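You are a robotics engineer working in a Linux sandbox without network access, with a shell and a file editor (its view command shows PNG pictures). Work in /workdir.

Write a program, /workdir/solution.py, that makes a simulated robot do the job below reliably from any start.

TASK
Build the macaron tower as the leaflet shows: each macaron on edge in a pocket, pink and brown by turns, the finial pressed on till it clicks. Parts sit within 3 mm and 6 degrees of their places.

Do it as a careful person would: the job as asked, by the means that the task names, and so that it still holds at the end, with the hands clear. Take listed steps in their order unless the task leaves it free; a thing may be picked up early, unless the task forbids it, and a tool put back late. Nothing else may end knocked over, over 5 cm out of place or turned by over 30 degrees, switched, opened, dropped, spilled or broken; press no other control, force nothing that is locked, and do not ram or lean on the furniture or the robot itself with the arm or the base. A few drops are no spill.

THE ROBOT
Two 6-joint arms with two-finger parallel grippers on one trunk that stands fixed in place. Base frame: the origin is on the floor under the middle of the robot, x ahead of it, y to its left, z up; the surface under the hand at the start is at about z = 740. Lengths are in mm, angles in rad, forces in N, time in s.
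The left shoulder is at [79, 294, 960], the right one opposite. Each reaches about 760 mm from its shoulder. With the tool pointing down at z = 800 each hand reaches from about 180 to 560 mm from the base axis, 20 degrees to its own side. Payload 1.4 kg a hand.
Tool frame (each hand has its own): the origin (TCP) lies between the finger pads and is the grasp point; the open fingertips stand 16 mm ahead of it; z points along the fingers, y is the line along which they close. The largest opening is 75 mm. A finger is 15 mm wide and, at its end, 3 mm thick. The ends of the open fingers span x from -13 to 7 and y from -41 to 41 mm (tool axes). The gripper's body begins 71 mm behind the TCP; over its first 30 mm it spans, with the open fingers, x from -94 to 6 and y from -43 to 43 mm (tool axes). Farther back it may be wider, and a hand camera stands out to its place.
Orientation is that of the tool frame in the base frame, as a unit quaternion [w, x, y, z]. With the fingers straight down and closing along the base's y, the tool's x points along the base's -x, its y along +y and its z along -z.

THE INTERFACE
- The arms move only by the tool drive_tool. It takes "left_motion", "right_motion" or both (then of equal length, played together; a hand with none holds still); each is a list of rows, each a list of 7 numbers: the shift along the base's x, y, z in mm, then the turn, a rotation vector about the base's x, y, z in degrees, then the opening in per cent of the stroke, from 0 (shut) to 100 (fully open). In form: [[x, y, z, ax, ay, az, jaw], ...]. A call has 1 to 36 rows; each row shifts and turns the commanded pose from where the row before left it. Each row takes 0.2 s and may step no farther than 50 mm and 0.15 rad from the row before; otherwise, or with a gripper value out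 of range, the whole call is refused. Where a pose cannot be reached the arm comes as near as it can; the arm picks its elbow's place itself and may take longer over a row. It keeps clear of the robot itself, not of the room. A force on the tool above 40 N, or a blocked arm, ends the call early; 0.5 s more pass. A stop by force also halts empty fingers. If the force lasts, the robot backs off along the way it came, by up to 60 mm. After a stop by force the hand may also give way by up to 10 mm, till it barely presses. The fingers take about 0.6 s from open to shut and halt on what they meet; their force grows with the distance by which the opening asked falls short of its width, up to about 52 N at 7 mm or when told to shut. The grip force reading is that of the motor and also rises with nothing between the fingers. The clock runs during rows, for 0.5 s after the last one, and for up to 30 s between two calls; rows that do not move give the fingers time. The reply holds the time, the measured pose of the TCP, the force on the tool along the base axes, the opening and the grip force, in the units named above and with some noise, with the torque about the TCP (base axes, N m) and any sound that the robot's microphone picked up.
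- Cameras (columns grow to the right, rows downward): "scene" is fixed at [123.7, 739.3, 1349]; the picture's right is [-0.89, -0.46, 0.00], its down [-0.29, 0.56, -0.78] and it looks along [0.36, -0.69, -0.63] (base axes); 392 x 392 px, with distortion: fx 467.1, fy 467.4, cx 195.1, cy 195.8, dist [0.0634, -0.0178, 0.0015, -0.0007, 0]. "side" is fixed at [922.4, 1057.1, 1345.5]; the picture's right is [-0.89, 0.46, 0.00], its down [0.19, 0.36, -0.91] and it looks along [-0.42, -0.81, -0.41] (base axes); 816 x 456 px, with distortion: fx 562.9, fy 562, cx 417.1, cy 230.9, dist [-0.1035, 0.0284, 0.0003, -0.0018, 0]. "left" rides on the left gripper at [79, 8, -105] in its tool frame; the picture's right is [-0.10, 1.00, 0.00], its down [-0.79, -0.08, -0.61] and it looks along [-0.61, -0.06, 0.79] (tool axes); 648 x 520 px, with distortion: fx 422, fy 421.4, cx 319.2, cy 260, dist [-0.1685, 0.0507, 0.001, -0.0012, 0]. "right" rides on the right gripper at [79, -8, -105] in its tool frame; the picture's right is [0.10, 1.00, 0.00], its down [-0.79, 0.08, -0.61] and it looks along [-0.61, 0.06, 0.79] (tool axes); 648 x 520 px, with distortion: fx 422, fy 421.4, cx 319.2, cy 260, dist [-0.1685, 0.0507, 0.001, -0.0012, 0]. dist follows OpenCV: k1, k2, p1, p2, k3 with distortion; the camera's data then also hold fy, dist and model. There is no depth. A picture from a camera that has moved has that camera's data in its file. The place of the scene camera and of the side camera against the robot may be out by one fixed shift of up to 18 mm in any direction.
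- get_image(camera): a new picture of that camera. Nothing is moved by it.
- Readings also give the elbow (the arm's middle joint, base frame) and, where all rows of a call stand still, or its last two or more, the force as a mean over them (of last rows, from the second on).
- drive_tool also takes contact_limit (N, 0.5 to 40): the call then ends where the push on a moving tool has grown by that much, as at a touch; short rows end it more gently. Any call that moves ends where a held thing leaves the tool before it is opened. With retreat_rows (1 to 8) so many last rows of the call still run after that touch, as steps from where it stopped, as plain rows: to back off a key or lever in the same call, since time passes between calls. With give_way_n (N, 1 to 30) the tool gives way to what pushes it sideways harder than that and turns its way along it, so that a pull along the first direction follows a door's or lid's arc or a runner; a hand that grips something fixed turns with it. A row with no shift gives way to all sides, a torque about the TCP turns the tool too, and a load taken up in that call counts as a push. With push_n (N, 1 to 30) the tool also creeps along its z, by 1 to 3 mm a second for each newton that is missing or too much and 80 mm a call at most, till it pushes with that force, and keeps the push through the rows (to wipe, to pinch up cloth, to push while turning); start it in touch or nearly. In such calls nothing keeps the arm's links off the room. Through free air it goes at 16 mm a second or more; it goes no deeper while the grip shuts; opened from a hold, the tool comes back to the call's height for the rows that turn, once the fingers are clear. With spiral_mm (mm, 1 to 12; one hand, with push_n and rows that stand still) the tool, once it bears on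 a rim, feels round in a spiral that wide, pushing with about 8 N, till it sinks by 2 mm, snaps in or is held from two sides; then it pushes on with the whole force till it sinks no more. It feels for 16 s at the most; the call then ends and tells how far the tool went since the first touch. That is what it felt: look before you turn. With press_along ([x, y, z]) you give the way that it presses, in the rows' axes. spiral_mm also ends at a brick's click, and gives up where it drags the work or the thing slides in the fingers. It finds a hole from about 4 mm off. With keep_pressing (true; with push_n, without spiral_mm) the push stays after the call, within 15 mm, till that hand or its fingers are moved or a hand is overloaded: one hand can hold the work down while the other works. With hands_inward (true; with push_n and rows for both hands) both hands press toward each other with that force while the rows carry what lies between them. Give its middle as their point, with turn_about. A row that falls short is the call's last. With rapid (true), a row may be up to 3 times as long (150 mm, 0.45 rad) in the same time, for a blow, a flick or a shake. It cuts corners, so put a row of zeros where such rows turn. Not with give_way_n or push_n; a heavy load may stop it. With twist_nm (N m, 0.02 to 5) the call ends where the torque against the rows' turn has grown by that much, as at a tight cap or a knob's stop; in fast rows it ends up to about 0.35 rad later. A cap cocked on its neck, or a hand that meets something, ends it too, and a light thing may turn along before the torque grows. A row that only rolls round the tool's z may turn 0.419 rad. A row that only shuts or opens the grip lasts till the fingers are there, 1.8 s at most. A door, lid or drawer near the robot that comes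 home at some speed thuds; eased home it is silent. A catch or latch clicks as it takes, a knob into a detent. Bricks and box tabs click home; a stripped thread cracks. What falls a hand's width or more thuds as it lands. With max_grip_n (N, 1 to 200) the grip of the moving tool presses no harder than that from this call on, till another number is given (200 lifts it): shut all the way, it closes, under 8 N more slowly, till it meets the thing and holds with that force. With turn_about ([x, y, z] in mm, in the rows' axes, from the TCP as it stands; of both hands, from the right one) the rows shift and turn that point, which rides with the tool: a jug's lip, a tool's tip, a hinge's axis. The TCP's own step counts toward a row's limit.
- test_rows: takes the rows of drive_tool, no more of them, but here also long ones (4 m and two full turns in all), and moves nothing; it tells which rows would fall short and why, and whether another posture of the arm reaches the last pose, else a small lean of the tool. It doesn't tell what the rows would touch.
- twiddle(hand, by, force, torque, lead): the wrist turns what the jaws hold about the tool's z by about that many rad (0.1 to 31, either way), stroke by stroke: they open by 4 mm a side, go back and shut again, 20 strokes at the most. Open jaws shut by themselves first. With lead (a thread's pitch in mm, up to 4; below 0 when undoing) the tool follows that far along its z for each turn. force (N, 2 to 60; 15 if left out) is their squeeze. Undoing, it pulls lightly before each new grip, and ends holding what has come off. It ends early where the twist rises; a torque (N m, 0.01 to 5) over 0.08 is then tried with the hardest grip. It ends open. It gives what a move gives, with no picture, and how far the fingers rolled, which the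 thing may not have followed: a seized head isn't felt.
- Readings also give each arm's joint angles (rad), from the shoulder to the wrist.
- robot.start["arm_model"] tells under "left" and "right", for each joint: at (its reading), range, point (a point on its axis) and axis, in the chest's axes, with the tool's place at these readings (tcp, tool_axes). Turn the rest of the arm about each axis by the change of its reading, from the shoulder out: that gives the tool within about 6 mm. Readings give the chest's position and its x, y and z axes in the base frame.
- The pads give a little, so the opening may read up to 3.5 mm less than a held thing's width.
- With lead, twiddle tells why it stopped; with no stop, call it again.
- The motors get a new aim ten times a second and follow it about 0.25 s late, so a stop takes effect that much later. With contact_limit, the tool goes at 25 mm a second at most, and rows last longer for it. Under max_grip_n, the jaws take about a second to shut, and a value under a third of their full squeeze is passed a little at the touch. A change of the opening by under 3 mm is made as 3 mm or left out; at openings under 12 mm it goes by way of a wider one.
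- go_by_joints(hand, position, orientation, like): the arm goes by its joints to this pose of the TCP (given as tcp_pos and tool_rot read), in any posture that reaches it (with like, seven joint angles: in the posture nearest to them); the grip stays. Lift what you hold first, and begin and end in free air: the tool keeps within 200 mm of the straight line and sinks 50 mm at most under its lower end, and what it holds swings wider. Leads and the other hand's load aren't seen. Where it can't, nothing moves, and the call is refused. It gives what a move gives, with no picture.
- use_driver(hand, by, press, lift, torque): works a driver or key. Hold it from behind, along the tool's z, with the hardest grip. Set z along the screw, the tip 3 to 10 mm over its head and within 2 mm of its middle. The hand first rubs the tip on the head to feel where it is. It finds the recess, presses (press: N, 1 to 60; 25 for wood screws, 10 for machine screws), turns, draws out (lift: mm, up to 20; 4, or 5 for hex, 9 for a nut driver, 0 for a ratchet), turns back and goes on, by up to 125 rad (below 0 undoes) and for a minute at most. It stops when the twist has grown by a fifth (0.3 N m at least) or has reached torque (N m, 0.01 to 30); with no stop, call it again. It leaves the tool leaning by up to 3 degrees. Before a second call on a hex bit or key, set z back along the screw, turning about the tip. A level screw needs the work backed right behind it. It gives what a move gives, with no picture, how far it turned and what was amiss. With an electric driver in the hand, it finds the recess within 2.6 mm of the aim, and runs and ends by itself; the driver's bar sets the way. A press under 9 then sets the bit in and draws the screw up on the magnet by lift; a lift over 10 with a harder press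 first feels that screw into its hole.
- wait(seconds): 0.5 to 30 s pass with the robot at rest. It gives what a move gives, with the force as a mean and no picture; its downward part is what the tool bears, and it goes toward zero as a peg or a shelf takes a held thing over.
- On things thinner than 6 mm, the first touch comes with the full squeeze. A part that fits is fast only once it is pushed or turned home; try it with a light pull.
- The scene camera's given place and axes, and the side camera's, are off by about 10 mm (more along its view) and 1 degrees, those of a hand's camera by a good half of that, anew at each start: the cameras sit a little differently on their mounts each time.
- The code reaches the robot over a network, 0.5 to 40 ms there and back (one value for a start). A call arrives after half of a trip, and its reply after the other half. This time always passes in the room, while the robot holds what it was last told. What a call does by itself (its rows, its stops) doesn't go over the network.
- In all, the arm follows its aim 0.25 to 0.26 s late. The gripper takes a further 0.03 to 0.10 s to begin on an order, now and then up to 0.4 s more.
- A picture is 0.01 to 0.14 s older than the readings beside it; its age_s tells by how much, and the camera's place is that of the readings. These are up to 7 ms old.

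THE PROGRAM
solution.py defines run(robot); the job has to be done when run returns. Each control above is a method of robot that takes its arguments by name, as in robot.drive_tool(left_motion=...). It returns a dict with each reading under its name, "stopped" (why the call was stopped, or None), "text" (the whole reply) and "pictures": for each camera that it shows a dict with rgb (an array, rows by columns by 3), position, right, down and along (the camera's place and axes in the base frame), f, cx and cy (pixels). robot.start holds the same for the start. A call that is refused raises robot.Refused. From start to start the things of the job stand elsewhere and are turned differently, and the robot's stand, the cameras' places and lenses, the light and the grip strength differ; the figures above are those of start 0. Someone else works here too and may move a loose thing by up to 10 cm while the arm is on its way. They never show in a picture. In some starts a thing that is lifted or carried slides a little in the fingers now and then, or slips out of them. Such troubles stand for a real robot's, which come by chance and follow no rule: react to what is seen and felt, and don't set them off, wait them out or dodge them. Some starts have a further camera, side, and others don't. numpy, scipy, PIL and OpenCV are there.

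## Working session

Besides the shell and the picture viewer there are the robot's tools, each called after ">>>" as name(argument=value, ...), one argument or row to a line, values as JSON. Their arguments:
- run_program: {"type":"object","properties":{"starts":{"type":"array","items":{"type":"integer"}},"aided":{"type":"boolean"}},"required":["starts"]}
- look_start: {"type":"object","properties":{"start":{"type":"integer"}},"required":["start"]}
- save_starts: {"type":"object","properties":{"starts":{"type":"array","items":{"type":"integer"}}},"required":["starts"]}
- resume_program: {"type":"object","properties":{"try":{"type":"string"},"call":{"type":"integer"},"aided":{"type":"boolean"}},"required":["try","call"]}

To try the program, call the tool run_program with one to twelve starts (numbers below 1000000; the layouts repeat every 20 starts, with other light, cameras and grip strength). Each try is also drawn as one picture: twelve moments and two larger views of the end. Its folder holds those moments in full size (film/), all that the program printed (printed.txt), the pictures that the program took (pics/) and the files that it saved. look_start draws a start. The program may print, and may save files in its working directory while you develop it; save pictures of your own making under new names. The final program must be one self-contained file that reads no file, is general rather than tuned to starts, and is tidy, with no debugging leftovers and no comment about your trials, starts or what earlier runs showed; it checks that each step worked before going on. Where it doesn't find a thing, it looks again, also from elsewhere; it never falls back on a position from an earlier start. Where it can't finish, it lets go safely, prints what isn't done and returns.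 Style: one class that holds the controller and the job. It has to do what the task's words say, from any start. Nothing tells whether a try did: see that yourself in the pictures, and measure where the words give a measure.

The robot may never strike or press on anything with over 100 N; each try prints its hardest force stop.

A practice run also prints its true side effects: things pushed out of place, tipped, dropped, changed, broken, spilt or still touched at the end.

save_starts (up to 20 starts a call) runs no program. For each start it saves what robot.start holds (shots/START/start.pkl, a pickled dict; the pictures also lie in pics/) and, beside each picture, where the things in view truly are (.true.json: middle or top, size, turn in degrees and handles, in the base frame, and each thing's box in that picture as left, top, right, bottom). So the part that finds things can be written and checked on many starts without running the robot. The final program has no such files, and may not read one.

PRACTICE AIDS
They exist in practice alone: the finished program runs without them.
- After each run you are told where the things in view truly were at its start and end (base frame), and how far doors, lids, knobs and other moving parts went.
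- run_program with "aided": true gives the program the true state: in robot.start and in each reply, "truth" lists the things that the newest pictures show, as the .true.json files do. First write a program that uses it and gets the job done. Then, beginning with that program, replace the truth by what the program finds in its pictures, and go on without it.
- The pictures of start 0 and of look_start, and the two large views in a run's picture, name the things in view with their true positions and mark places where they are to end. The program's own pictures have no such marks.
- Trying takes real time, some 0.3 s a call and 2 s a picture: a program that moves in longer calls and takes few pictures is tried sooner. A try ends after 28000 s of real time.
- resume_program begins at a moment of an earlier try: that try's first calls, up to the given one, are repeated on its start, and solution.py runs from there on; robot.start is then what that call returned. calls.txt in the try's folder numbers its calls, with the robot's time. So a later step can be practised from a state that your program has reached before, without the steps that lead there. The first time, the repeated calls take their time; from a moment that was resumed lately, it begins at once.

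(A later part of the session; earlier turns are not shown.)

```bash
cd /workdir; cat src/00_head* src/10_const* src/20_arm* src/30_move*
```

```text
"""Builds the macaron tower of the leaflet with two soft arms and their hand cameras.

Lengths are in mm, angles in rad and poses are 4 x 4 matrices. Every part is a body of
revolution about its own z axis. The joint readings only bring a hand near its work: each
grasp and each placing is steered by fitting the known shapes to that hand's pictures.
"""
import itertools
from copy import copy
from types import SimpleNamespace

import cv2
import numpy as np
from numpy.linalg import inv, norm
from scipy.optimize import least_squares

X, Y, Z = np.eye(3)
DEG = np.pi / 180


def record(**fields):
    """A bundle of fields that equals only itself."""
    return SimpleNamespace(identity=object(), **fields)


def frame(turn=(0, 0, 0), place=(0, 0, 0)):
    """A pose from a rotation vector (or matrix) and a position."""
    pose = np.eye(4)
    turn = np.asarray(turn, float)
    pose[:3, :3] = turn if turn.ndim == 2 else cv2.Rodrigues(turn)[0]
    pose[:3, 3] = place
    return pose


def shift(*place):
    return frame(place=np.ravel(place))


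def gap(a, b):
    """Shift and turn, along the outer axes, that lead from pose a to pose b."""
    return np.r_[b[:3, 3] - a[:3, 3], cv2.Rodrigues(b[:3, :3] @ a[:3, :3].T)[0].ravel()]


def moved(pose, step):
    """The pose after such a shift and turn."""
    return frame(frame(step[3:])[:3, :3] @ pose[:3, :3], pose[:3, 3] + step[:3])


def apply(pose, points):
    return np.asarray(points, float) @ pose[:3, :3].T + pose[:3, 3]


def unit(v):
    return v / (norm(v, axis=-1, keepdims=True) + 1e-12)


def heading(v):
    return np.arctan2(v[1], v[0])


def wrap(angle, period=2 * np.pi):
    return (angle + period / 2) % period - period / 2


def pointing(place, yaw=0.0, lean=0.0, roll=0.0):
    """Tool pose with the fingers down and tipped by lean toward yaw; unrolled, its camera trails behind."""
    return shift(place) @ frame(yaw * Z) @ frame((np.pi - lean) * Y) @ frame(-roll * Z)


def lying(place, yaw):
    """Pose of a body whose axis is level and points along yaw."""
    return shift(place) @ frame(yaw * Z) @ frame(np.pi / 2 * Y)


def levelled(pose):
    """The same body, spun about its axis so that its y axis is level."""
    return pose @ frame(np.arctan2(-pose[2, 1], -pose[2, 0]) * Z)


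def spins(notch):
    """All turns about z by multiples of this angle."""
    return np.array([frame(a * Z) for a in np.arange(0, 2 * np.pi - 0.01, notch)])


def spun_like(pose, like, notch):
    """The upright pose, spun by the multiple of notch that brings it nearest to like."""
    turn = heading(like[:, 0]) - heading(pose[:, 0])
    return pose @ frame((turn - wrap(turn, notch)) * Z)


def aligned(pose, goal):
    """The body at the goal's place and along the goal's axis, either way round, turned as little as can be."""
    axis = goal[:3, 2] * np.sign(goal[:3, 2] @ pose[:3, 2])
    normal = np.cross(pose[:3, 2], axis)
    return moved(pose, np.r_[goal[:3, 3] - pose[:3, 3], unit(normal) * np.arctan2(norm(normal), pose[:3, 2] @ axis)])


def blur(image, sigma):
    return cv2.GaussianBlur(image, (0, 0), sigma)


def sample(image, pixels):
    """Image values between the pixels."""
    at = np.clip(pixels, -9, 9999).astype(np.float32).reshape(-1, pixels.shape[-2], 2)
    values = cv2.remap(image, at, None, cv2.INTER_LINEAR, borderMode=cv2.BORDER_REPLICATE)
    return values.reshape(pixels.shape[:-1] + image.shape[2:])


def solid(*profile):
    """A convex body of revolution from its (radius, height) corners, listed upward."""
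    corners = np.array([(0, profile[0][1]), *profile, (0, profile[-1][1])], float)
    sides = np.diff(corners, axis=0)
    normals = unit(sides @ [[0, -1], [1, 0]])
    ring = np.exp(2j * np.pi * np.arange(48) / 48)
    skin = np.array([(r * at.real, r * at.imag, z) for r, z in profile for at in ring])
    return record(normals=normals, offsets=(normals * corners[:-1]).sum(1), skin=skin,
                           size=norm(corners, axis=1).max())


def post(radius, low, high):
    return solid((radius, low), (radius, high))


def ball(radius, height):
    return solid(*[(radius * np.cos(a), height + radius * np.sin(a)) for a in np.linspace(-1.45, 1.45, 13)])


def fixture(name, place, *bodies):
    """Something that is only in the way."""
    return record(name=name, colour=None, pose=shift(place), parts=bodies, solids=bodies)


def barrier(name, edge, toward, *profiles):
    """A straight obstacle, as the side of a huge round one; each profile lists (overhang, height) corners."""
    huge = 1e6
    return fixture(name, edge - huge * toward, *[solid(*[(huge + out, z) for out, z in corners]) for corners in profiles])


class TowerBuilder:
    STROKE, HOVER = 75.0, 42.0  # the widest opening; how far over its work a hand arrives
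    PARKED = np.array([0, -0.3, 1.15, 0.45, np.pi / 2, 0])  # an arm raised high above the other one's work
    LEVER = np.array([450.0, 320, 210, 150, 255, 256])  # how much a rad of each joint counts as travel

    FEEL, PRESS = 7, 30  # the pushes in N that set a part on its peg and that click the finial home
    EASE, NOTCH = 3.0, 7.5 * DEG  # how far each finger backs off to let go; the step between the grasps that are tried
    REGRASP, HOPELESS = 2.5, 30.0  # in the planner's costs: putting a thing down on the way; a way not worth trying

    # The tiers, measured from the top of their plates. Pockets lie on a ring, the first one along x. Turned by
    # any multiple of its notch, a tier has a pocket in line with a pink one and one of each tier between.
    TIERS = {"large tier": dict(pockets=8, ring=76.0, rim=98.0, base=26.0, notch=360 * DEG, colours=("pink", "brown")),
             "medium tier": dict(pockets=6, ring=56.0, rim=77.0, base=4.0, notch=30 * DEG, colours=("green",)),
             "small tier": dict(pockets=3, ring=39.0, rim=60.0, base=4.0, notch=60 * DEG, colours=("yellow",))}
    POCKET, WALL, WALL_TOP = (12.2, 19.4), 2.5, 9.0  # inner half sizes along and across the ring's radius
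    PLAY = np.array([0, 2.4, 1.0])  # of a macaron in its pocket: down, along and across
    COLUMN, COLUMN_TOP, PEG_TOP = 11.0, 52.0, 64.0
    ROCK = 3.5 * DEG  # how far a tier tilts on its peg under an uneven load
    RADIUS, THICK, TRAY_FLOOR = 20.5, 22.0, 4.0  # of a macaron, and where it stands in its tray
    KNOB, FINIAL = 11.75, 38.2  # the radius and the length of the finial
    LEAFLET = 420  # its width; it stands behind the parts and leans away
    SPACING, SIGHT = 1.2, 600  # between the points at which an outline is looked for; how far off things can be told
    COUNTS = {"pink": 4, "brown": 4, "green": 6, "yellow": 3, "gold": 1}
    HUES = {"pink": 16 * DEG, "brown": 41 * DEG, "gold": 70 * DEG, "yellow": 78 * DEG, "green": 112 * DEG}

    # A finger's cross sections: tool z, x of its far edge, thickness. Its near side is flat.
    FINGER = np.array([(16, -3.5, 1.0), (-16.8, -29.2, 6.7), (-45, -51.3, 18.2), (-60, -80, 22.5)])
    FINGER_SIDE = 6.0

    def __init__(self, robot):
        self.robot = robot
        self.reply = robot.start
        self.random = np.random.default_rng(0)
        self.table = 740.0
        self.left, self.right = self.arms = [self.make_arm(hand) for hand in ("left", "right")]
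        self.tiers = [self.make_tier(name) for name in self.TIERS]
        self.parts, self.tower, self.trays, self.missing, self.sightings = [], [], [], [], []
        chest = robot.start["chest position"][2]
        self.trunk = [barrier("crossbar", 166 * X, X, [(0, chest - 157), (0, chest - 87)])]
        self.trunk += [fixture("shoulder", arm.base, post(48, -46, 90)) for arm in self.arms]
        self.room, self.leaflet, self.area, self.home = [], None, None, None
        self.way, self.shunned, self.clicked = None, [], False

    @property
    def things(self):
        """All that is known to stand around."""
        known = self.tiers + self.parts + self.trays + self.trunk + self.room
        return [thing for thing in known if thing.pose is not None and thing not in (self.left.held, self.right.held)]

    @property
    def top(self):
        """The highest tier of the tower so far."""
        return [tier for tier in self.tiers if tier in self.tower][-1]

    # ---------------------------------------------------------------- arm model

    def make_arm(self, hand):
        """The arm's chain, laid out at the posture where its forearm and tool point straight ahead."""
        start = self.robot.start
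        model, used = start["arm_model"][hand], [0, 1, 3, 4, 5, 6]
        chest = np.array(start["chest position"])
        at, axes = np.array(model["at"])[used], unit(np.array(model["axis"])[used])
        points = np.array(model["point"])[used] + chest
        zero = np.array([0, 0, np.pi / 2, 0, np.pi / 2, 0])
        turned, pivots, signs = np.eye(4), [], []
        for point, axis, angle, along in zip(points, axes, zero - at, (Z, Y, Y, Y, Z, X)):
            pivots.append(apply(turned, point))
            signs.append(np.sign(turned[:3, :3] @ axis @ along))
            turned = turned @ shift(point) @ frame(axis * angle) @ shift(-point)
        pivots.append(apply(turned, np.array(model["tcp"]) + chest))
        pivots[4] = pivots[5] = np.array([pivots[4][0], pivots[4][1], pivots[5][2]])
        arm = record(name=hand, side=1 if hand == "left" else -1, base=pivots[0], zero=zero,
                              links=np.diff(pivots, axis=0) * [1, 0, 1], signs=np.array(signs),
                              limits=np.array(model["range"])[used], errors=np.zeros(16), held=None, grasp=None, origin=None,
                              jaw=self.STROKE, width=start[hand + "_width"])
        arm.q = self.solve(arm, self.read_pose(arm, start))
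        arm.mount = inv(self.read_pose(arm, start)) @ self.camera_pose(start["pictures"][hand])
        arm.eye, arm.optics = arm.mount.copy(), self.optics(start["pictures"][hand])
        return arm

    @staticmethod
    def read_pose(arm, reply):
        w, *v = reply[arm.name + "_tool_rot"]
        return frame(2 * np.arctan2(norm(v), w) * unit(np.array(v)), reply[arm.name + "_tcp_pos"])

    @staticmethod
    def camera_pose(picture):
        u, _, v = np.linalg.svd(np.array([picture["right"], picture["down"], picture["along"]]).T)
        return frame(u @ v, picture["position"])

    @staticmethod
    def chain(arm, q):
        """Tool pose, joint axes and joint places of the ideal arm at the joint angles q."""
        turn, place, axes, places = np.eye(3), arm.base, [], []
        for axis, sign, angle, link in zip((Z, Y, Y, Y, Z, X), arm.signs, q - arm.zero, arm.links):
            axes.append(turn @ axis * sign)
            places.append(place)
            turn = turn @ cv2.Rodrigues(axis * sign * angle)[0]
            place = place + turn @ link
        return frame(turn @ np.array([[0, 0, 1], [0, 1, 0], [-1, 0, 0]]), place), np.array(axes), np.array(places)

    @staticmethod
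    def solve(arm, tool):
        """Joint angles of the ideal arm for a tool pose; beyond its reach the elbow is straight."""
        turn = tool[:3, :3] @ np.array([[0, 0, -1], [0, 1, 0], [1, 0, 0]])
        wrist = tool[:3, 3] - turn @ arm.links[5] - arm.base
        yaw = heading(wrist)
        c, s = np.cos(yaw), np.sin(yaw)
        rest = np.array([[c, s, 0], [-s, c, 0], [0, 0, 1]]) @ turn
        pitch = np.arctan2(-rest[2, 0], rest[0, 0])
        offset, upper, fore, last = arm.links[:4, 0] - 1j * arm.links[:4, 2]
        span = np.hypot(*wrist[:2]) - 1j * wrist[2] - offset - last * np.exp(1j * pitch)
        bend = (abs(span) ** 2 - abs(upper) ** 2 - abs(fore) ** 2) / (2 * abs(upper) * abs(fore))
        elbow = np.arccos(min(max(bend, -1), 1)) - np.angle(fore / upper)
        shoulder = np.angle(span) - np.angle(upper + fore * np.exp(1j * elbow))
        angles = [yaw, wrap(shoulder), elbow, wrap(pitch - shoulder - elbow), np.arcsin(min(max(rest[1, 0], -1), 1)),
                  np.arctan2(-rest[1, 2], rest[1, 1])]
        return arm.zero + arm.signs * angles

    @staticmethod
    def slack(arm, q):
        """How far the joints are from their limits, and the elbow from being straight."""
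        return min((q - arm.limits[:, 0]).min(), (arm.limits[:, 1] - q).min(), (q[2] - 0.55) / 2)

    def weight_torques(self, arm, q):
        """Roughly what gravity asks of the four joints that sag, in N m, beyond a middling posture."""
        tool, axes, places = self.chain(arm, q)
        masses = np.array([1.3, 1.0, 0.5, 0.9])
        middles = np.array([places[1:3].mean(0), places[2:4].mean(0), places[4], apply(tool, (-35, 0, -100))])
        levers = [masses[first:] @ (middles[first:] - places[joint]) for first, joint in ((0, 1), (1, 2), (2, 3), (3, 4))]
        return np.array([axis[1] * lever[0] - axis[0] * lever[1] for axis, lever in zip(axes[1:], levers)]) / 102 - [8.5, 4.5, 0, 0]

    def misreading(self, arm, q, errors):
        """True minus read joint angles: an offset for each joint, and the sag under gravity."""
        return errors[:6] + np.r_[0, errors[6:10] * self.weight_torques(arm, q), 0]

    def hand_at(self, arm, q=None, errors=None):
        """Where the fingers truly are at these readings."""
        q, errors = arm.q if q is None else q, arm.errors if errors is None else errors
        return self.chain(arm, q + self.misreading(arm, q, errors))[0] @ frame(errors[13:], errors[10:13])

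    def readings_for(self, arm, hand):
        """The readings at which the fingers truly are at this pose."""
        true = self.solve(arm, hand @ inv(frame(arm.errors[13:], arm.errors[10:13])))
        return true - self.misreading(arm, true - arm.errors[:6], arm.errors)

    # ---------------------------------------------------------------- motion

    def drive(self, arm, steps, jaw=None, **options):
        """Sends the steps as rows, cut to length; a stop that no option asked for is an error."""
        arm.jaw = arm.jaw if jaw is None else float(np.clip(jaw, 0, self.STROKE))
        rows = []
        for step in np.array(steps, float):
            parts = int(max(norm(step[:3]) / 48, norm(step[3:]) / 0.145)) + 1
            rows += [[*(step[:3] / parts).tolist(), *(step[3:] / parts / DEG).tolist(), arm.jaw / self.STROKE * 100]] * parts
        for first in range(0, len(rows), 36):
            self.reply = self.robot.drive_tool(**{arm.name + "_motion": rows[first:first + 36]}, **options)
            arm.q, arm.width = self.solve(arm, self.read_pose(arm, self.reply)), self.reply[arm.name + "_width"]
            self.clicked |= any(sound in str(self.reply.get("heard")) for sound in ("snap", "click"))
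            if self.reply["stopped"] and not {"contact_limit", "push_n"} & set(options):
                raise RuntimeError(f"the {arm.name} arm was stopped: {self.reply['stopped']}")

    def follow(self, arm, path, pace=36.0, rest=2, **options):
        """Runs through these readings from where the arm is, easing in and out; pace is in mm a row."""
        path = np.array([arm.q, *path])
        lengths = np.r_[0, np.cumsum(norm(np.diff(path, axis=0) * self.LEVER, axis=1) + 1e-6)]
        count = int(lengths[-1] / pace) + 3
        speeds = np.minimum(np.minimum(np.arange(1, count + 1), np.arange(count, 0, -1)), 3)
        marks = np.r_[0, np.cumsum(speeds)] / speeds.sum() * lengths[-1]
        poses = [self.chain(arm, q)[0] for q in np.array([np.interp(marks, lengths, angles) for angles in path.T]).T]
        self.drive(arm, [gap(a, b) for a, b in zip(poses, poses[1:])] + [np.zeros(6)] * rest, **options)

    def straight(self, arm, start, goal):
        """Readings along the straight line between two poses of the hand."""
        step = gap(start, goal)
        count = int(norm(step[:3]) / 12 + norm(step[3:]) / 0.1) + 1
        return [self.readings_for(arm, moved(start, step * at / count)) for at in range(1, count + 1)]

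    def upward(self, arm, height):
        """Readings straight up from where the hand is, as far as the arm can follow."""
        hand = self.hand_at(arm)
        return list(itertools.takewhile(lambda q: self.slack(arm, q) > 0, self.straight(arm, hand, shift(height * Z) @ hand)))

    def approach(self, arm, goal, heights, **options):
        """Brings the hand to these heights above the goal; each call also mends part of the error left so far."""
        last = self.hand_at(arm)[2, 3] - goal[2, 3]
        for height in heights:
            was, aim = (self.chain(arm, self.readings_for(arm, shift(up * Z) @ goal))[0] for up in (last, height))
            error = gap(self.chain(arm, arm.q)[0], was)
            if norm(error[:3]) > 25:
                raise RuntimeError(f"the {arm.name} hand is too far off its work")
            gains = np.interp(norm(error[:3]), (1, 3), (0.6, 0.95)), np.interp(norm(error[3:]), (0.01, 0.03), (0.3, 0.9))
            step = gap(was, aim) + error * np.repeat(gains, 3)
            count = 2 + int(norm(step[:3]) / 9 + norm(step[3:]) / 0.06)
            self.drive(arm, [step / count] * count + [np.zeros(6)] * (count > 2), **options)
            last = height

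    def hand_points(self, arm, width):
        """Points on the fingers, the gripper's body and the camera with its stalk."""
        body = np.mgrid[-94:7:12.5, -48:49:12, -92:-66:25].reshape(3, -1).T
        motor = [(-44 + 32 * np.cos(a), 32 * np.sin(a), z) for a in np.arange(0, 6.2, 0.52) for z in (-130, -170, -210)]
        camera = apply(arm.mount, np.mgrid[-13:14:13, -13:14:13, -38:-11:13].reshape(3, -1).T)
        stalk = np.linspace((-10, 0, -119), (80, 0, -119), 8)
        return np.vstack([self.finger_points(width, np.linspace(16, -66, 16)), body, motor, camera, stalk])

    def clearance(self, arm, postures, points, ignore=(), sunk=0.0):
        """How near these points of the hand, and the wrist, come to the table and the things in each posture."""
        clouds, around = [], 38 * np.vstack([np.eye(3), -np.eye(3)])
        for q in postures:
            _, axes, places = self.chain(arm, q + self.misreading(arm, q, arm.errors))
            clouds.append(np.vstack([apply(self.hand_at(arm, q), points), places[4] - 70 * axes[4] + around, places[3] + around]))
        clouds = np.array(clouds)
        nearest = clouds[..., 2] - self.table + sunk
        for thing in self.things:
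            if thing not in ignore:
                near = norm(clouds - thing.pose[:3, 3], axis=-1) < max(body.size for body in thing.solids) + 30
                if near.any():
                    nearest[near] = np.minimum(nearest[near], self.distance(clouds[near], [thing]))
        return nearest.min(1)

    def travel(self, arm, goal, rise=0.0, **options):
        """Goes straight up by rise and then to a pose."""
        lead = self.upward(arm, rise) if rise else []
        path = self.find_path(arm, lead[-1] if lead else arm.q, self.readings_for(arm, goal), options.get("jaw", 0))
        if path is None:
            raise RuntimeError(f"the {arm.name} arm has no free way")
        self.follow(arm, [*lead, *path[1:]], **options)

    def find_path(self, arm, begin, end, jaw=0.0):
        """Readings from one posture to another, with the arm lifted and swung at its shoulder to clear all things; or None."""
        points = self.hand_points(arm, max(arm.width, jaw))
        if arm.held:
            points = np.vstack([points] + [apply(arm.grasp, body.skin[::3]) for body in arm.held.solids])

        def spare(path):
            """The room beyond a margin that grows from both ends of the path; nearly touching counts tenfold."""
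            room = self.clearance(arm, path, points)
            gone = np.r_[0, np.cumsum(norm(np.diff(path, axis=0) * self.LEVER, axis=1))]
            margin = np.minimum(22, np.minimum(room[0] + 0.2 * gone, room[-1] + 0.2 * (gone[-1] - gone)) - 2)
            return (room - margin).min() + 10 * min(0, room.min() - min(5, room[0] - 3, room[-1] - 3))

        at = np.linspace(0, 1, 121)[:, None]
        across, arch = np.clip(1.4 * at - 0.2, 0, 1), np.minimum(1, 4 * np.minimum(at, 1 - at))
        detours, best = itertools.product(np.arange(0, 0.75, 0.07), (0, 0.2, 0.4, -0.3), (0, 0.25, -0.2, -0.4)), (-22, None)
        for lift, draw, swing in sorted(detours, key=lambda detour: np.abs(detour).sum()):
            path = begin + (end - begin) * (across if lift else at) + arch * [arm.side * swing, -lift - draw, draw, 0.6 * lift, 0, 0]
            path[1:-1] = np.clip(path[1:-1], np.minimum(arm.limits[:, 0] + 0.03, np.minimum(begin, end)),
                                 np.maximum(arm.limits[:, 1] - 0.03, np.maximum(begin, end)))
            if spare(path[::8]) > best[0] + 1:
                best = max(best, (spare(path), path), key=lambda rated: rated[0])
            if best[0] > -1:
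                break
        return best[1]

    def azimuth(self, arm, point):
        return heading(point - arm.base)

    def above(self, arm, yaw, reach, height, lean=0.0, roll=0.0):
        """A pose of the hand over the table, told from its own shoulder; yaw and roll count outward."""
        place = np.r_[arm.base[:2] + reach * np.array([np.cos(yaw), np.sin(yaw * arm.side)]), self.table + height]
        return pointing(place, yaw * arm.side, lean, roll * arm.side)

    def park(self, arm):
        if norm(arm.q - self.PARKED) > 0.3:
            self.travel(arm, self.hand_at(arm, self.PARKED), rest=0)

    def other(self, arm):
        return self.left if arm is self.right else self.right
```

```bash
cd /workdir; cat src/40_see* src/45_outline*
```

```text
    # ---------------------------------------------------------------- pictures

    def look(self, arm):
        """A new picture from the hand's camera; its pose also gives the most exact joint angles."""
        picture = self.robot.get_image(camera=arm.name)["pictures"][arm.name]
        arm.q = self.solve(arm, self.camera_pose(picture) @ inv(arm.mount))
        return self.make_view(arm, picture)

    @staticmethod
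    def optics(picture):
        return dict(focal=np.array([picture["f"], picture.get("fy", picture["f"])]), shape=picture["rgb"].shape[:2],
                    centre=np.array([picture["cx"], picture["cy"]]), lens=np.array(picture.get("dist", np.zeros(5)), float))

    def make_view(self, arm, picture):
        rgb = blur(picture["rgb"].astype(np.float32), 0.7)
        coarse = np.log(rgb[::4, ::4].reshape(-1, 3) + 4)
        cast = coarse - coarse.mean(1, keepdims=True)
        plain = (np.abs(cast).max(1) < 0.16) & (coarse.mean(1) > np.percentile(coarse.mean(1), 40)) & (coarse.max(1) < 5.5)
        red, green, blue = np.moveaxis(rgb * np.exp(-np.median(cast[plain], axis=0)).astype(np.float32), 2, 0)
        grey = (red + green + blue) / 3
        return SimpleNamespace(**vars(self.foresee(arm, self.hand_at(arm), arm.width)), q=arm.q.copy(), masks={}, shades={},
                               grey=grey, light=np.log(grey + 8),
                               tint=np.dstack([(red - green) * 0.7071, (red + green - 2 * blue) * 0.4082]))

    def foresee(self, arm, hand, width):
        """Where the camera is at this pose of the hand, and which of its pixels the gripper leaves free."""
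        view = record(arm=arm, width=width, pose=arm.eye, **arm.optics)
        hidden = np.zeros(view.shape, np.uint8)
        hidden[int(0.8 * len(hidden)):] = 1
        for finger in np.split(self.project(view, self.finger_points(width, np.linspace(16, -46, 14))), 2):
            pixels = finger.reshape(14, -1, 2).round().astype(np.int32)
            for slab in zip(pixels, pixels[1:]):
                cv2.fillConvexPoly(hidden, cv2.convexHull(np.vstack(slab)), 1)
        view.free = (1 - cv2.dilate(hidden, np.ones((9, 9), np.uint8))).astype(np.float32)
        view.free[:4] = view.free[:, :4] = view.free[:, -4:] = 0
        view.pose = hand @ arm.eye
        return view

    def renew(self, view):
        """The same picture, placed by the latest calibration."""
        vars(view).update(vars(self.foresee(view.arm, self.hand_at(view.arm, view.q), view.width)), masks={})
        return view

    @staticmethod
    def from_hand(view):
        """The same picture, with the hand's frame in place of the room's."""
        return SimpleNamespace(**{**vars(view), "pose": view.arm.eye})

    @staticmethod
    def project(view, points):
        seen = (points - view.pose[:3, 3]) @ view.pose[:3, :3]
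        flat = np.clip(seen[..., :2] / np.maximum(seen[..., 2:], 1), -3, 3)
        k1, k2, p1, p2, k3 = view.lens
        x, y, r = flat[..., 0], flat[..., 1], (flat ** 2).sum(-1)
        radial = 1 + r * (k1 + r * (k2 + r * k3))
        bent = [x * radial + 2 * p1 * x * y + p2 * (r + 2 * x * x), y * radial + p1 * (r + 2 * y * y) + 2 * p2 * x * y]
        return np.stack(bent, -1) * view.focal + view.centre

    @staticmethod
    def point_at(view, pixel, height):
        """Where the ray through a pixel is at this height."""
        matrix = np.c_[np.diag(view.focal), view.centre].tolist() + [[0, 0, 1]]
        flat = cv2.undistortPoints(np.array([[pixel]], float), np.array(matrix), view.lens).ravel()
        ray = view.pose[:3, :3] @ np.r_[flat, 1]
        return view.pose[:3, 3] + ray * (height - view.pose[2, 3]) / min(ray[2], -0.05)

    def shade(self, view, colour):
        """How much of this colour each pixel has, from 0 for greys and other hues to about 1."""
        if colour not in view.shades:
            hue = self.HUES[colour]
            along, across = (view.tint @ np.float32([np.cos(a), np.sin(a)]) for a in (hue, hue + np.pi / 2))
            strength = np.maximum(along - 1.5 * np.maximum(np.abs(blur(across, 1)) - 0.15 * along, 0), 0)
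            view.shades[colour] = strength / (np.maximum(cv2.dilate(strength, np.ones((7, 7))), 0.25 * blur(view.grey, 3)) + 1)
        return view.shades[colour]

    def mask(self, view, colour):
        """The pixels of this colour."""
        if colour not in view.masks:
            a, b = np.moveaxis(blur(view.tint, 0.8), 2, 0)
            strong = np.hypot(a, b) > 0.17 * (view.grey + 8) + 1.5
            view.masks[colour] = strong & (np.abs(wrap(np.arctan2(b, a) - self.HUES[colour])) < 14 * DEG) & (view.free > 0)
        return view.masks[colour]

    def blobs(self, view, colour, height, known=(), piece=1e9):
        """Pixel, place at this height and seen area in square mm of each patch of this colour beside the known things.

        A patch that is larger than piece is cut into several.
        """
        scale = view.focal[0] / max(view.pose[2, 3] - height, 100)
        brush = cv2.getStructuringElement(cv2.MORPH_ELLIPSE, (2 * int(2.5 * scale) + 1,) * 2)
        whole = cv2.morphologyEx(self.mask(view, colour).astype(np.uint8), cv2.MORPH_CLOSE, brush)
        for thing in known:
            hull = cv2.convexHull(self.project(view, apply(thing.pose, self.skin(thing) * 1.12)).astype(np.int32))
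            cv2.fillConvexPoly(whole, hull, 0)
        _, labels, stats, pixels = cv2.connectedComponentsWithStats(whole)
        for label, (count, pixel) in enumerate(zip(stats[:, cv2.CC_STAT_AREA], pixels)):
            far = norm(self.point_at(view, pixel, height) - view.pose[:3, 3]) if label and count >= 20 else self.SIGHT
            area, middles = count * (far / view.focal[0]) ** 2, [pixel] * int(far < self.SIGHT)
            if middles and piece < area < 5 * piece:
                points = np.float32(np.argwhere(labels == label)[:, ::-1])
                middles = cv2.kmeans(points, int(area / piece) + 1, None, (cv2.TERM_CRITERIA_MAX_ITER, 20, 0), 3, cv2.KMEANS_PP_CENTERS)[2]
            yield from ((middle, self.point_at(view, middle, height), area / len(middles)) for middle in middles)

    # ---------------------------------------------------------------- fitting shapes to pictures

    def snap(self, view, image, edges, reach, strong, ridge=0.0):
        """Finds each edge in the image within reach pixels: a rise toward its bright side, or a bright ridge."""
        points, along, bright = edges
        pixels = self.project(view, points)
        normals = unit(self.project(view, points + 0.2 * along) - pixels) @ [[0, 1], [-1, 0]]
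        spread = ((self.project(view, points + 0.2 * bright) - pixels) * normals).sum(1) / 0.2
        normals *= np.sign(spread)[:, None]
        half = np.maximum(np.abs(spread) * ridge, 2)[:, None] if ridge else 0.9
        steps = np.arange(-np.ceil(2 * reach) - 1, np.ceil(2 * reach) + 2) / 2
        sideways = normals @ [[0, 1.5], [-1.5, 0]]
        low, middle, high = (sum(sample(image, (pixels + side * sideways)[:, None] + (steps + out * half)[..., None]
                                        * normals[:, None]) for side in (-1, 0, 1)) / 3 for out in (-1, 0, 1))
        if image.ndim == 3:
            contrast = unit(high[:, -3:].sum(1) - low[:, :3].sum(1))[:, None]
            low, high = (low * contrast).sum(2), (high * contrast).sum(2)
        rise = middle - np.maximum(low, high) + (2 * middle - low - high) / 4 if ridge else high - low
        before, here, after = rise[:, :-2], rise[:, 1:-1], rise[:, 2:]
        merit = np.where((here > before) & (here >= after), np.minimum(here, 3 * strong), 0)
        merit *= 1 - 0.6 * (steps[1:-1] / steps[-1]) ** 2
        best = np.arange(len(points)), merit.argmax(1)
        bend = np.minimum(before[best] - 2 * here[best] + after[best], -1e-9)
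        offsets = steps[1:-1][best[1]] + np.clip((before[best] - after[best]) / bend / 4, -0.5, 0.5)
        weights = np.where(merit[best] > strong / 5, np.minimum(here[best] / strong, 1), 0)
        return record(view=view, points=points, pixels=pixels + offsets[:, None] * normals, normals=normals,
                               weights=weights)

    def adjust(self, pose, matches, expected, doubt, tolerance):
        """Moves the pose so that its edges meet the matches; gives it with its support and its information."""
        own = [apply(inv(pose), match.points) for match in matches]
        weights = np.concatenate([match.weights for match in matches])

        def misses(at):
            return np.concatenate([((self.project(match.view, apply(at, points)) - match.pixels) * match.normals).sum(1)
                                   for match, points in zip(matches, own)])

        miss = misses(pose)
        slopes = np.stack([(misses(moved(pose, step)) - miss) * 1e4 for step in np.eye(6) * 1e-4], 1)
        for _ in range(3):
            trust = weights / (tolerance * (1 + (miss / tolerance) ** 2)) ** 2
            information = slopes.T @ (slopes * trust[:, None])
            pull = gap(pose, expected) / doubt ** 2 - slopes.T @ (trust * miss)
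            pose = moved(pose, np.linalg.solve(information + np.diag(doubt ** -2.0), pull))
            miss = misses(pose)
        return pose, (weights * (np.abs(miss) < max(tolerance, 1.2))).sum(), information

    def pocket_edges(self, tier, lines):
        """Points, directions and bright sides of lines on top of the pockets' walls: (inset, side) each."""
        half = np.array(self.POCKET)
        edges = []
        for (inset, side), sign, (across, along, count) in itertools.product(lines, (-1, 1), ((X, Y, 7), (Y, X, 4))):
            for at in np.linspace(-1, 1, count) * (half @ along[:2] - 3.5):
                place = tier.ring * X + self.WALL_TOP * Z + sign * (half @ across[:2] + inset) * across + at * along
                edges.append((place, along, sign * side * across))
        return np.concatenate([apply(turn, edges) for turn in spins(tier.pitch)]).transpose(1, 0, 2)

    def make_part(self, colour, pose=None):
        """A macaron of this colour or, if it is gold, the finial with its ball at the upper end."""
        if colour == "gold":
            end = self.FINIAL / 2
            return record(name="finial", colour=colour, pose=pose, grip=15, twins=spins(2 * self.NOTCH), solids=[post(self.KNOB, -end, end)],
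                          parts=[post(self.KNOB, -end, self.KNOB - end), ball(self.KNOB, end - self.KNOB)])
        shell = [(19.3, 2.0), (20.3, 2.7), (20.6, 3.6)]
        shell += [(20.6 * np.cos(a) ** 0.75, 5.2 + 6.1 * np.sin(a) ** 0.75) for a in np.linspace(0, 1.45, 8)]
        return record(name=colour + " macaron", colour=colour, pose=pose, grip=3,
                      twins=np.vstack([spins(self.NOTCH), frame(np.pi * X) @ spins(self.NOTCH)]),
                      solids=[post(self.RADIUS, -self.THICK / 2, self.THICK / 2)],
                      parts=[solid(*shell), solid(*[(r, -z) for r, z in reversed(shell)]), post(19.2, -2, 2)])

    def make_tier(self, name):
        tier = record(name=name, pose=None, colour=None, grip=60, **self.TIERS[name])
        tier.parts = [post(tier.rim, -tier.base, 0), post(self.COLUMN, 0, self.COLUMN_TOP), post(6, 0, self.PEG_TOP)]
        tier.solids = tier.parts + [post(tier.rim, 0, self.WALL_TOP)]
        tier.twins, tier.pitch = spins(tier.notch), 2 * np.pi / tier.pockets
        tier.ridges = self.pocket_edges(tier, [(self.WALL / 2, 1)])
        out = np.array([(np.cos(a), np.sin(a), 0) for a in np.arange(0, 2 * np.pi, 7 / tier.rim)])
        tier.edges = np.hstack([self.pocket_edges(tier, [(0, 1), (self.WALL, -1)]), [out * tier.rim, np.cross(Z, out), -out]])
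        return tier

    @staticmethod
    def distance(points, things, bodies="solids"):
        """How far each point is, at the least, from these things; below zero inside them."""
        nearest = np.full(points.shape[:-1], 999.0)
        for thing in things:
            own = apply(inv(thing.pose), points)
            flat = np.stack([np.hypot(own[..., 0], own[..., 1]), own[..., 2]], -1)
            for body in getattr(thing, bodies):
                nearest = np.minimum(nearest, (flat @ body.normals.T - body.offsets).max(-1))
        return nearest

    def in_sight(self, view, points, others, margin=1.5):
        """Which of the points neither the gripper nor one of these things hides."""
        rays = points[:, None] + unit(view.pose[:3, 3] - points)[:, None] * np.arange(4, 124, 3.5)[:, None]
        free = sample(view.free, self.project(view, points)) > 0.99
        near = [thing for thing in others if self.distance(points[::4], [thing], "parts").min() < 120]
        free[free] = self.distance(rays[free], near, "parts").min(1) > margin
        return free

    def fit_tier(self, tier, view, start, doubt, reach, others=(), riders=()):
        """The tier's pose near start: by its empty pockets' walls and the macarons on it, then by its sharp edges."""
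        pose, doubt = start, np.array(doubt, float)
        others = [*others, record(pose=start, parts=tier.parts[1:])]
        scale = view.focal[0] / norm(start[:3, 3] - view.pose[:3, 3])
        empty = self.distance(apply(tier.pose if riders else start, tier.ridges[0]), riders) > 4

        def visible(edges, hiders):
            return edges[:, self.in_sight(view, apply(pose, edges[0]), hiders)] if edges.size else edges

        walls = [(view.light, visible(tier.ridges[:, empty], others), 0.08, 0.9 * self.WALL)]
        for rider in riders:
            edges = self.carried(inv(start), self.outline(view, rider, start @ inv(tier.pose) @ rider.pose))
            walls.append((self.shade(view, rider.colour), visible(edges[:, ::3], [o for o in others if o is not rider]), 0.1, 0))
        share, support, information = 0.0, 0.0, np.zeros((6, 6))
        for far in [far for far in (9, 6, 4, 2.5) if far <= reach] + [1.1, 0.9]:
            others[-1].pose = pose
            groups = walls if far > 2 else [(view.light, visible(tier.edges, others), 0.05, 0)]
            matches = [self.snap(view, image, self.carried(pose, edges), far * scale, strong, ridge)
                       for image, edges, strong, ridge in groups if edges.shape[1] > 3]
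            if not matches:
                break
            pose, agreeing, information = self.adjust(pose, matches, start, doubt, max(0.3 * far * scale, 0.7))
            if far > (5 if riders else 2):
                support, share = agreeing, agreeing / sum(len(match.points) for match in matches)
        return record(pose=pose, support=support, share=share, view=view, information=information,
                      good=share > (0.52 if riders else 0.62) and support > 22)

    @staticmethod
    def carried(pose, edges):
        """Edges, given in a body's frame, when the body is at this pose."""
        return np.array([apply(pose, edges[0]), edges[1] @ pose[:3, :3].T, edges[2] @ pose[:3, :3].T])

    def finger_points(self, width, levels):
        """Points on both fingers' cross sections at these levels along the tool."""
        far, thick = (np.interp(-levels, -self.FINGER[:, 0], column) for column in self.FINGER.T[1:])
        return np.array([(x, side * (width / 2 + y), z) for side in (-1, 1) for z, back, deep in zip(levels, far, thick)
                         for x in np.linspace(back, self.FINGER_SIDE, 5) for y in (0, deep)])

    def finger_edges(self, width):
        """The open fingers' outlines as the hand's camera sees them."""
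        (tip, far, thin), (knee, back, thick), (root, _, thickest), _ = self.FINGER
        edges = []
        for side in (-1, 1):
            near, inner = self.FINGER_SIDE, side * width / 2
            corners = np.array([(near, inner + side * thickest, root), (near, inner + side * thick, knee),
                                (near, inner + side * thin, tip), (near, inner, tip), (far, inner, tip), (back, inner, knee)])
            for a, b, count, bright in zip(corners, corners[1:], (8, 10, 2, 4, 10), (side * Y, side * Y, Z, Z, -X)):
                edges += [(a + (b - a) * at, unit(b - a), bright) for at in np.linspace(0, 1, count + 2)[1:-1]]
        return np.array(edges).transpose(1, 0, 2)

    def find_fingers(self, arm, views):
        """Finds where the camera sits against the fingers, from pictures of the open hand."""
        view = self.from_hand(views[0])
        light = np.mean([view.light for view in views], axis=0)
        points, along, bright = edges = self.finger_edges(arm.width)
        normals, soft = self.snap(view, light, edges, 1, 0.1).normals, blur(light, 2)
        shifts = np.mgrid[-18:19:1.5, -18:19:1.5, -24:25:2].reshape(3, -1).T @ arm.eye[:3, :3].T
        pixels = self.project(view, points + shifts[:, None])
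        rise = sample(soft, pixels + 2.5 * normals) - sample(soft, pixels - 2.5 * normals)
        pose = shift(shifts[np.clip(rise, -0.3, 0.3).sum(1).argmax()])
        grey = np.mean([view.grey / view.grey.mean() for view in views], axis=0)
        for reach in (6, 4, 3, 2):
            match = self.snap(view, grey, (apply(pose, points), along, bright), reach, 0.08)
            pose, support, _ = self.adjust(pose, [match], np.eye(4), np.repeat([8, 0.01], 3), reach / 3)
        if support < len(points) / 3:
            raise RuntimeError(f"the {arm.name} camera doesn't show its fingers")
        arm.eye = inv(pose) @ arm.eye
        return support

    def outline(self, view, thing, pose):
        """Points, directions and inner sides along the thing's outline, as it would be seen at this pose."""
        hulls, edges = [], []
        spacing = self.SPACING * view.focal[0] / norm(pose[:3, 3] - view.pose[:3, 3])
        for body in thing.parts:
            skin = apply(pose, body.skin)
            pixels = self.project(view, skin).astype(np.float32)
            order = cv2.convexHull(pixels, returnPoints=False).ravel()
            ring = np.r_[order, order[0]]
            lengths = np.r_[0, np.cumsum(norm(np.diff(pixels[ring], axis=0), axis=1))] + 1e-6 * np.arange(len(ring))
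            marks = np.linspace(0, lengths[-1], int(min(lengths[-1] / spacing, 150)) + 3, endpoint=False)
            before, points, after = (np.array([np.interp((marks + step) % lengths[-1], lengths, axis) for axis in skin[ring].T]).T
                                     for step in (-1, 0, 1))
            hulls.append(pixels[order])
            edges.append(np.array([points, unit(after - before), unit(points.mean(0) - points)]))
        for k, edge in enumerate(edges):
            pixels = self.project(view, edge[0]).tolist()
            edges[k] = edge[:, [all(cv2.pointPolygonTest(hull, at, True) < -1.5 for hull in hulls[:k] + hulls[k + 1:]) for at in pixels]]
        return np.hstack(edges)

    def fit_outline(self, thing, view, start, doubt, reach, others=(), by_colour=True):
        """The pose near start at which the thing's outline meets the edge of its colour, and then the sharp edge there."""
        pose, doubt, shade = start, np.array(doubt, float), self.shade(view, thing.colour)
        scale, sharp = view.focal[0] / norm(start[:3, 3] - view.pose[:3, 3]), np.dstack([view.tint, 0.6 * view.grey]) / 35
        support = share = inside = count = 0.0
        for far in [far for far in (9, 6, 4, 2.5) if far <= reach] + [1.2, 0.8]:
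            edges = self.outline(view, thing, pose)
            edges = edges[:, self.in_sight(view, edges[0], others)] if edges.size else edges
            if edges.shape[1] < 6:
                break
            match = self.snap(view, shade if far > 2 and by_colour else sharp, edges, far * scale, 0.1)
            inside = (sample(shade, self.project(view, edges[0] + 5 * edges[2])) > 0.3).mean()
            pose, support, _ = self.adjust(pose, [match], start, doubt, max(0.3 * far * scale, 0.7))
            count, share = len(match.points), support / len(match.points)
        return record(pose=pose, support=support, count=count, share=share, inside=inside, good=share > 0.65 and support > 22 and inside > 0.5)
```

```bash
cd /workdir; cat src/50_find*
```

```text
    # ---------------------------------------------------------------- finding things

    def watch(self, arm, thing, far=230.0, roll=0.0, lean=-0.1, height=60.0):
        """Takes a picture from about that far off the thing, near this roll and lean; None where the arm can't."""
        self.park(self.other(arm))
        point, others = thing.pose[:3, 3], [other for other in self.things if other is not thing]
        sight, points = arm.eye[:3, :3] @ unit(np.array([0, -0.2, 1])), self.hand_points(arm, arm.width)
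        options = itertools.product(np.arange(-0.6, 0.9, 0.1), np.arange(0, 200, 35), np.arange(-1.8, 1.9, 0.3))
        for tip, more, turn in sorted(options, key=lambda o: (o[0] / 0.2) ** 2 + (o[1] / 70) ** 2 + 4 * abs(o[2] - roll)):
            hand = pointing(point, self.azimuth(arm, point) + turn, lean + tip) @ shift(-arm.eye[:3, 3] - (far + more) * sight)
            q = self.readings_for(arm, hand)
            ray = point + unit(apply(hand, arm.eye[:3, 3]) - point) * np.arange(40, far, 8)[:, None]
            if (self.slack(arm, q) > 0.08 and hand[2, 3] > self.table + height and self.clearance(arm, [q], points)[0] > 25
                    and self.distance(ray, others, "parts").min() > 8):
                path = self.find_path(arm, arm.q, q)
                if path is not None:
                    self.follow(arm, path[1:])
                    return self.look(arm)
        return None

    def hiders(self, thing, view):
        """All else that may hide a thing in this picture."""
        held = view.arm.held and record(pose=view.pose @ inv(view.arm.eye) @ view.arm.grasp, parts=view.arm.held.parts)
        return [other for other in self.things + [held] if other and other is not thing and other not in self.room]

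    def riders(self, tier):
        """The macarons that stand on a tier."""
        return [part for part in self.tower if part.colour in tier.colours]

    def refit(self, thing, view, doubt=(8, 8, 6, 0.02, 0.02, 0.1)):
        """Brings a thing's pose up to date from a picture, if it is about where it was; tells how well it fits, or 0."""
        others, fits = self.hiders(thing, view), []
        for aside in (0 * X, X, -X, Y, -Y):
            if thing.colour:
                fits.append(self.fit_outline(thing, view, shift(8 * aside) @ thing.pose, doubt, 9, others))
            else:
                fits.append(self.fit_tier(thing, view, thing.pose @ frame(self.ROCK * aside), doubt, 9, others, self.riders(thing)))
            if fits[-1].good and (fits[-1].share > 0.9 or not thing.colour and thing not in self.tower[1:]):
                break
        fit = max(fits, key=lambda fit: (fit.good, fit.support * fit.share))
        self.log("refit", thing.name, int(fit.support), fit.share, gap(thing.pose, fit.pose) * np.repeat([1, 1 / DEG], 3))
        if fit.good:
            self.set_pose(thing, fit.pose)
        return fit.good * fit.share

    def set_pose(self, thing, pose):
        """Notes a thing's new pose; the tower moves as one."""
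        change = pose @ inv(thing.pose)
        for member in self.tower if thing in self.tower else [thing]:
            member.pose = change @ member.pose

    def confirm(self, thing, view):
        """Brings a thing's pose up to date from a picture; that it has left its place is an error."""
        if view and self.refit(thing, view) > (0.78 if thing.colour else 0):
            return
        before = thing.pose
        if not view or thing.colour or not self.respot(thing, view):
            self.lose(thing)
        if thing in self.missing or norm(gap(before, thing.pose) * np.repeat([1, 80], 3)) > 18:
            raise RuntimeError(f"the {thing.name} isn't where it was")

    def lose(self, thing):
        """Notes that a thing has to be looked for."""
        self.missing.append(thing)
        if thing.colour:
            self.parts = [part for part in self.parts if part is not thing]
            self.tower = [member for member in self.tower if member is not thing]

    def refit_held(self, arm, view):
        """Finds how the thing sits in the hand, where it may have slid; false if the picture doesn't tell."""
        held, view, doubt = arm.held, self.from_hand(view), (6, 0.7, 6, 0.03, 0.1, 0.06)
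        for slid in (0 * Z, None, 10 * Z, 10 * X, -10 * X):
            if not held.colour:
                fit = self.fit_tier(held, view, shift(5 * Z if slid is None else slid) @ arm.grasp, doubt, 9)
            elif slid is None:
                fit = self.fit_outline(held, view, arm.grasp, doubt, 4, by_colour=False)
            else:
                fit = self.fit_outline(held, view, shift(slid) @ arm.grasp, doubt, 9)
            self.log("held", arm.held.name, int(fit.support), fit.share, gap(arm.grasp, fit.pose) * np.repeat([1, 1 / DEG], 3), arm.width)
            if fit.good:
                arm.grasp = fit.pose
                return True
        return False

    def spot_tiers(self, view, tiers, rough=False):
        """Fits these tiers around the gold pegs in a picture; rough allows for an arm that isn't calibrated."""
        ridges = blur(np.clip(view.light - blur(view.light, 4), -0.1, 0.1), 1.2) * view.free
        doubt = (25, 25, 25, 0.08, 0.08, 0.2) if rough else (8, 8, 5, 0.02, 0.02, 0.2)
        middle = (self.COLUMN_TOP + self.PEG_TOP) / 2
        heights = [(tier.pose[2, 3] if tier in self.tower else self.table + tier.base) + middle for tier in tiers]
        for pixel, _, area in self.blobs(view, "gold", np.mean(heights)):
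            if not 50 < area < 400:
                continue
            fits = []
            for tier, height in zip(tiers, heights):
                tries = self.random.normal(size=(1500 if rough else 500, 4)) * [0.4 * doubt[2], *[0.6 * doubt[3]] * 2, 9]
                peg = self.point_at(view, pixel, height)
                ray = unit(peg - view.pose[:3, 3])
                poses = np.array([frame((a, b, 0), peg + ray * far) @ frame(yaw * Z, -middle * Z) for far, a, b, yaw in tries])
                walls = tier.ridges[0, ::2] @ poses[:, :3, :3].transpose(0, 2, 1) + poses[:, None, :3, 3]
                scores = sample(ridges, self.project(view, walls)).sum(1)
                fits += [(tier, self.fit_tier(tier, view, poses[best], doubt, 6)) for best in np.argsort(-scores)[:3]]
            tier, best = max(fits, key=lambda pair: pair[1].support * pair[1].share ** 2)
            self.log("spot", tier.name, int(best.support), best.share, best.pose[:3, 3]) if not rough else 0
            if best.share > (0.4 if self.riders(tier) else 0.75) and best.support > 30:
                yield tier, best

    def respot(self, tier, view):
        """Looks for a tier all over a picture; the macarons on the tower tell which of its pockets is which."""
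        def likeness(pose):
            self.set_pose(tier, pose)
            shares = [self.filled(part, view) for part in self.tower if part.colour and tier in self.tower]
            return sum(share - 0.5 for share in shares if share is not None) - norm(gap(before, pose)[3:])

        before = tier.pose
        for _, fit in self.spot_tiers(view, [tier]):
            self.set_pose(tier, max(fit.pose @ spins(tier.pitch), key=likeness))
            if self.refit(tier, view):
                return True
            self.set_pose(tier, before)
        return False

    def fit_patch(self, colour, view, pixel, tilts):
        """Fits of a part to a patch of its colour, from these tilts, on the table or on a tier; the best first."""
        part, fits = self.make_part(colour), []
        levels = [self.table + 1] + [tier.pose[2, 3] + 4 for tier in self.tiers
                                     if norm((self.point_at(view, pixel, tier.pose[2, 3] + 20) - tier.pose[:3, 3])[:2]) < tier.rim]
        hiders = self.hiders(None, view) if self.tower else ()
        for level, tilt in itertools.product(levels, tilts):
            around = 180 if tilt == 90 and colour != "gold" else 360
            for yaw in np.arange(0, around, 30 / np.sin(tilt * DEG)) if tilt else [0]:
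                turn = frame(yaw * DEG * Z) @ frame(tilt * DEG * Y)
                start = shift(self.point_at(view, pixel, level + 4 * (0 < tilt < 90) - self.heights(part, turn).min())) @ turn
                fits.append(self.fit_outline(part, view, start, (8, 8, 3, 0.1, 0.1, 0.3), 6, hiders))
        return sorted(fits, key=lambda fit: -fit.support * fit.share)

    @staticmethod
    def skin(thing):
        """Points on a thing's surface, in its own frame."""
        return np.vstack([body.skin for body in thing.parts])

    def heights(self, thing, pose):
        return apply(pose, self.skin(thing))[:, 2]

    def filled(self, part, view):
        """How much of the part has its colour in a picture; None if the picture doesn't show its place."""
        points = apply(part.pose, np.mgrid[-7:8:7, -7:8:7, -9:10:6].reshape(3, -1).T)
        seen = self.in_sight(view, points, [o for o in self.hiders(part, view) if o not in self.parts or o in self.tower], 3)
        if seen.mean() < 0.5 or norm(points[0] - view.pose[:3, 3]) > self.SIGHT:
            return None
        return sample(self.mask(view, part.colour) * np.float32(1), self.project(view, points[seen])).mean()

    def spot_parts(self, views):
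        """The macarons and the finial, upright or on their sides, that these pictures agree on; the surest first."""
        patches = [(norm(place - view.pose[:3, 3]), view, pixel, place, colour) for view in views for colour in self.COUNTS
                   for pixel, place, area in self.blobs(view, colour, self.table + 18) if 400 < area < 2100]
        tried, found = [], []
        for _, view, pixel, place, colour in sorted(patches, key=lambda patch: patch[0]):
            merits = [part.merit for part in tried if part.colour == colour and norm((part.pose[:3, 3] - place)[:2]) < 25]
            if len(merits) < 4 and max(merits, default=0) < 80:
                fit = self.fit_patch(colour, view, pixel, (0, 90))[0]
                tried.append(self.make_part(colour, fit.pose))
                real = fit.good and not self.printed(fit.pose[:3, 3], view) and (self.filled(tried[-1], view) or 0) > 0.45
                tried[-1].merit = real * fit.support * fit.share ** 2
        for part in sorted(tried, key=lambda part: -part.merit):
            shares = [share for share in (self.filled(part, view) for view in views) if share is not None]
            if part.merit > 50 and all(norm(gap(other.pose, part.pose)[:3]) > 28 for other in found) and np.median(shares) > 0.35:
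                found.append(part)
        return found

    def printed(self, place, view):
        """Whether what is seen toward this place is only a picture on the leaflet."""
        return self.distance(np.linspace(place, view.pose[:3, 3], 60)[2:], [self.leaflet]).min() < -3

    def weigh(self, colour, pose, views, tilt_doubts):
        """A part, fitted round and round to each of the pictures, with how well they agree on it."""
        part = self.make_part(colour, pose)
        for doubt in tilt_doubts:
            fits = []
            for view in views:
                fits.append(self.fit_outline(part, view, part.pose, np.repeat([3, doubt], 3), 6, self.hiders(part, view)))
                part.pose = fits[-1].pose if fits[-1].share > 0.45 else part.pose
        supports, counts = np.array([(fit.support * (fit.inside > 0.5), fit.count) for fit in fits]).T
        part.merit = supports.sum() / (counts.sum() + 25) * (np.sort(supports)[-2:].min() > 20)
        return part

    def restock(self, views):
        """Replaces what is known of the loose parts by what these pictures of one place agree on, the surest first."""
        def apart(part):
            return all(norm(gap(other.pose, part.pose)[:3]) > 20 for other in self.parts)

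        shown = [part for part in self.parts if part not in self.tower
                 and sum(self.filled(part, view) is not None for view in views) > 1]
        self.parts = [part for part in self.parts if part not in shown]
        rivals = [self.weigh(part.colour, part.pose, views, (0.02,)) for part in shown]
        for least in (0.75, 0.7, 0.5):
            for part in sorted(rivals, key=lambda part: -part.merit):
                self.log("rival", least, part.colour, part.pose[:3, 3], np.arccos(abs(part.pose[2, 2])) / DEG, part.merit) if apart(part) and least < 0.75 and part.merit > 0.45 else 0
                self.parts += [part] * bool(part.merit > least and apart(part))
            if least > 0.5:
                rivals = [self.weigh(part.colour, part.pose, views, (0.05, 0.02)) for part in filter(apart, rivals) if part.merit > 0.3]
                for colour, view, pixel, place in self.strays(views):
                    if not any(part.merit > 0.7 and norm(part.pose[:2, 3] - place[:2]) < 15 for part in rivals):
                        fits = self.fit_patch(colour, view, pixel, (0, 35, 62, 90))[:4]
                        rivals += [self.weigh(colour, fit.pose, views, (0.2, 0.1, 0.01)) for fit in fits if fit.share > 0.4]

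    def strays(self, views):
        """Colour, picture, pixel and place of each patch that may be a part which isn't known."""
        for view, colour in itertools.product(views, self.COUNTS):
            for pixel, place, area in self.blobs(view, colour, self.table + 18, self.parts, piece=1500):
                if 300 < area < 2500 and cv2.pointPolygonTest(self.area, place[:2], True) > -150 and not self.printed(place, view):
                    yield colour, view, pixel, place

    def study(self, place):
        """Takes stock of the parts around a place, from slanting pictures of three sides; gives the pictures."""
        spot, near, views = fixture("spot", place), self.nearest_arm(place), []
        for arm, roll in itertools.product((near, self.other(near)), (1.4, 0, -1.4)):
            views += filter(None, [len(views) < 3 and self.watch(arm, spot, 240, roll, 0.25, height=90)])
        if len(views) > 1:
            if self.tower and self.distance(place, self.tower) < 80:
                self.refit(self.top, views[-1])
            self.restock(views)
        self.log("STUDIED", place, [(p.colour[0], p.pose[:3, 3].round().tolist(), int(np.arccos(abs(p.pose[2, 2])) / DEG)) for p in self.parts if p not in self.tower and abs(p.pose[2, 2]) > 0.1], self.wanted())
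        return views

    def lookouts(self, thing):
        """Pictures of the place where a thing was, from several sides, and then of the whole table."""
        near = self.nearest_arm(thing.pose[:3, 3])
        for arm, roll in ((near, 0), (near, 1.3), (self.other(near), 0), (near, -1.3)):
            yield from filter(None, [self.watch(arm, thing, 290, roll, height=100)])
        yield from itertools.chain(self.sweep(near), self.sweep(self.other(near)), self.comb())

    def search(self, thing):
        """Looks for a tier, or for all the parts that the job needs; tells whether it found them."""
        if not thing.colour:
            return any(self.respot(thing, view) for view in self.lookouts(thing))
        lookouts, clues, studied = self.lookouts(thing), [thing.pose[:3, 3]], []
        while clues or self.wanted():
            views = self.study(clues[0]) if clues else list(itertools.islice(lookouts, 1))
            studied += clues[:1]
            if not clues and not views or len(studied) > 8:
                break
            clues = [part.pose[:3, 3] for part in self.parts if part.colour != "gold" and abs(part.pose[2, 2]) > 0.2]
            clues += [place for colour, _, _, place in self.strays(views) if colour in self.wanted()]
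            clues = [place for place in clues if all(norm((place - other)[:2]) > 55 for other in studied)]
        return not self.wanted()

    def wanted(self):
        """The colours of which too few parts are known."""
        return [colour for colour, count in self.COUNTS.items() if len(self.of_colour(colour)) < count]

    def of_colour(self, colour):
        return [part for part in self.parts if part.colour == colour]
```

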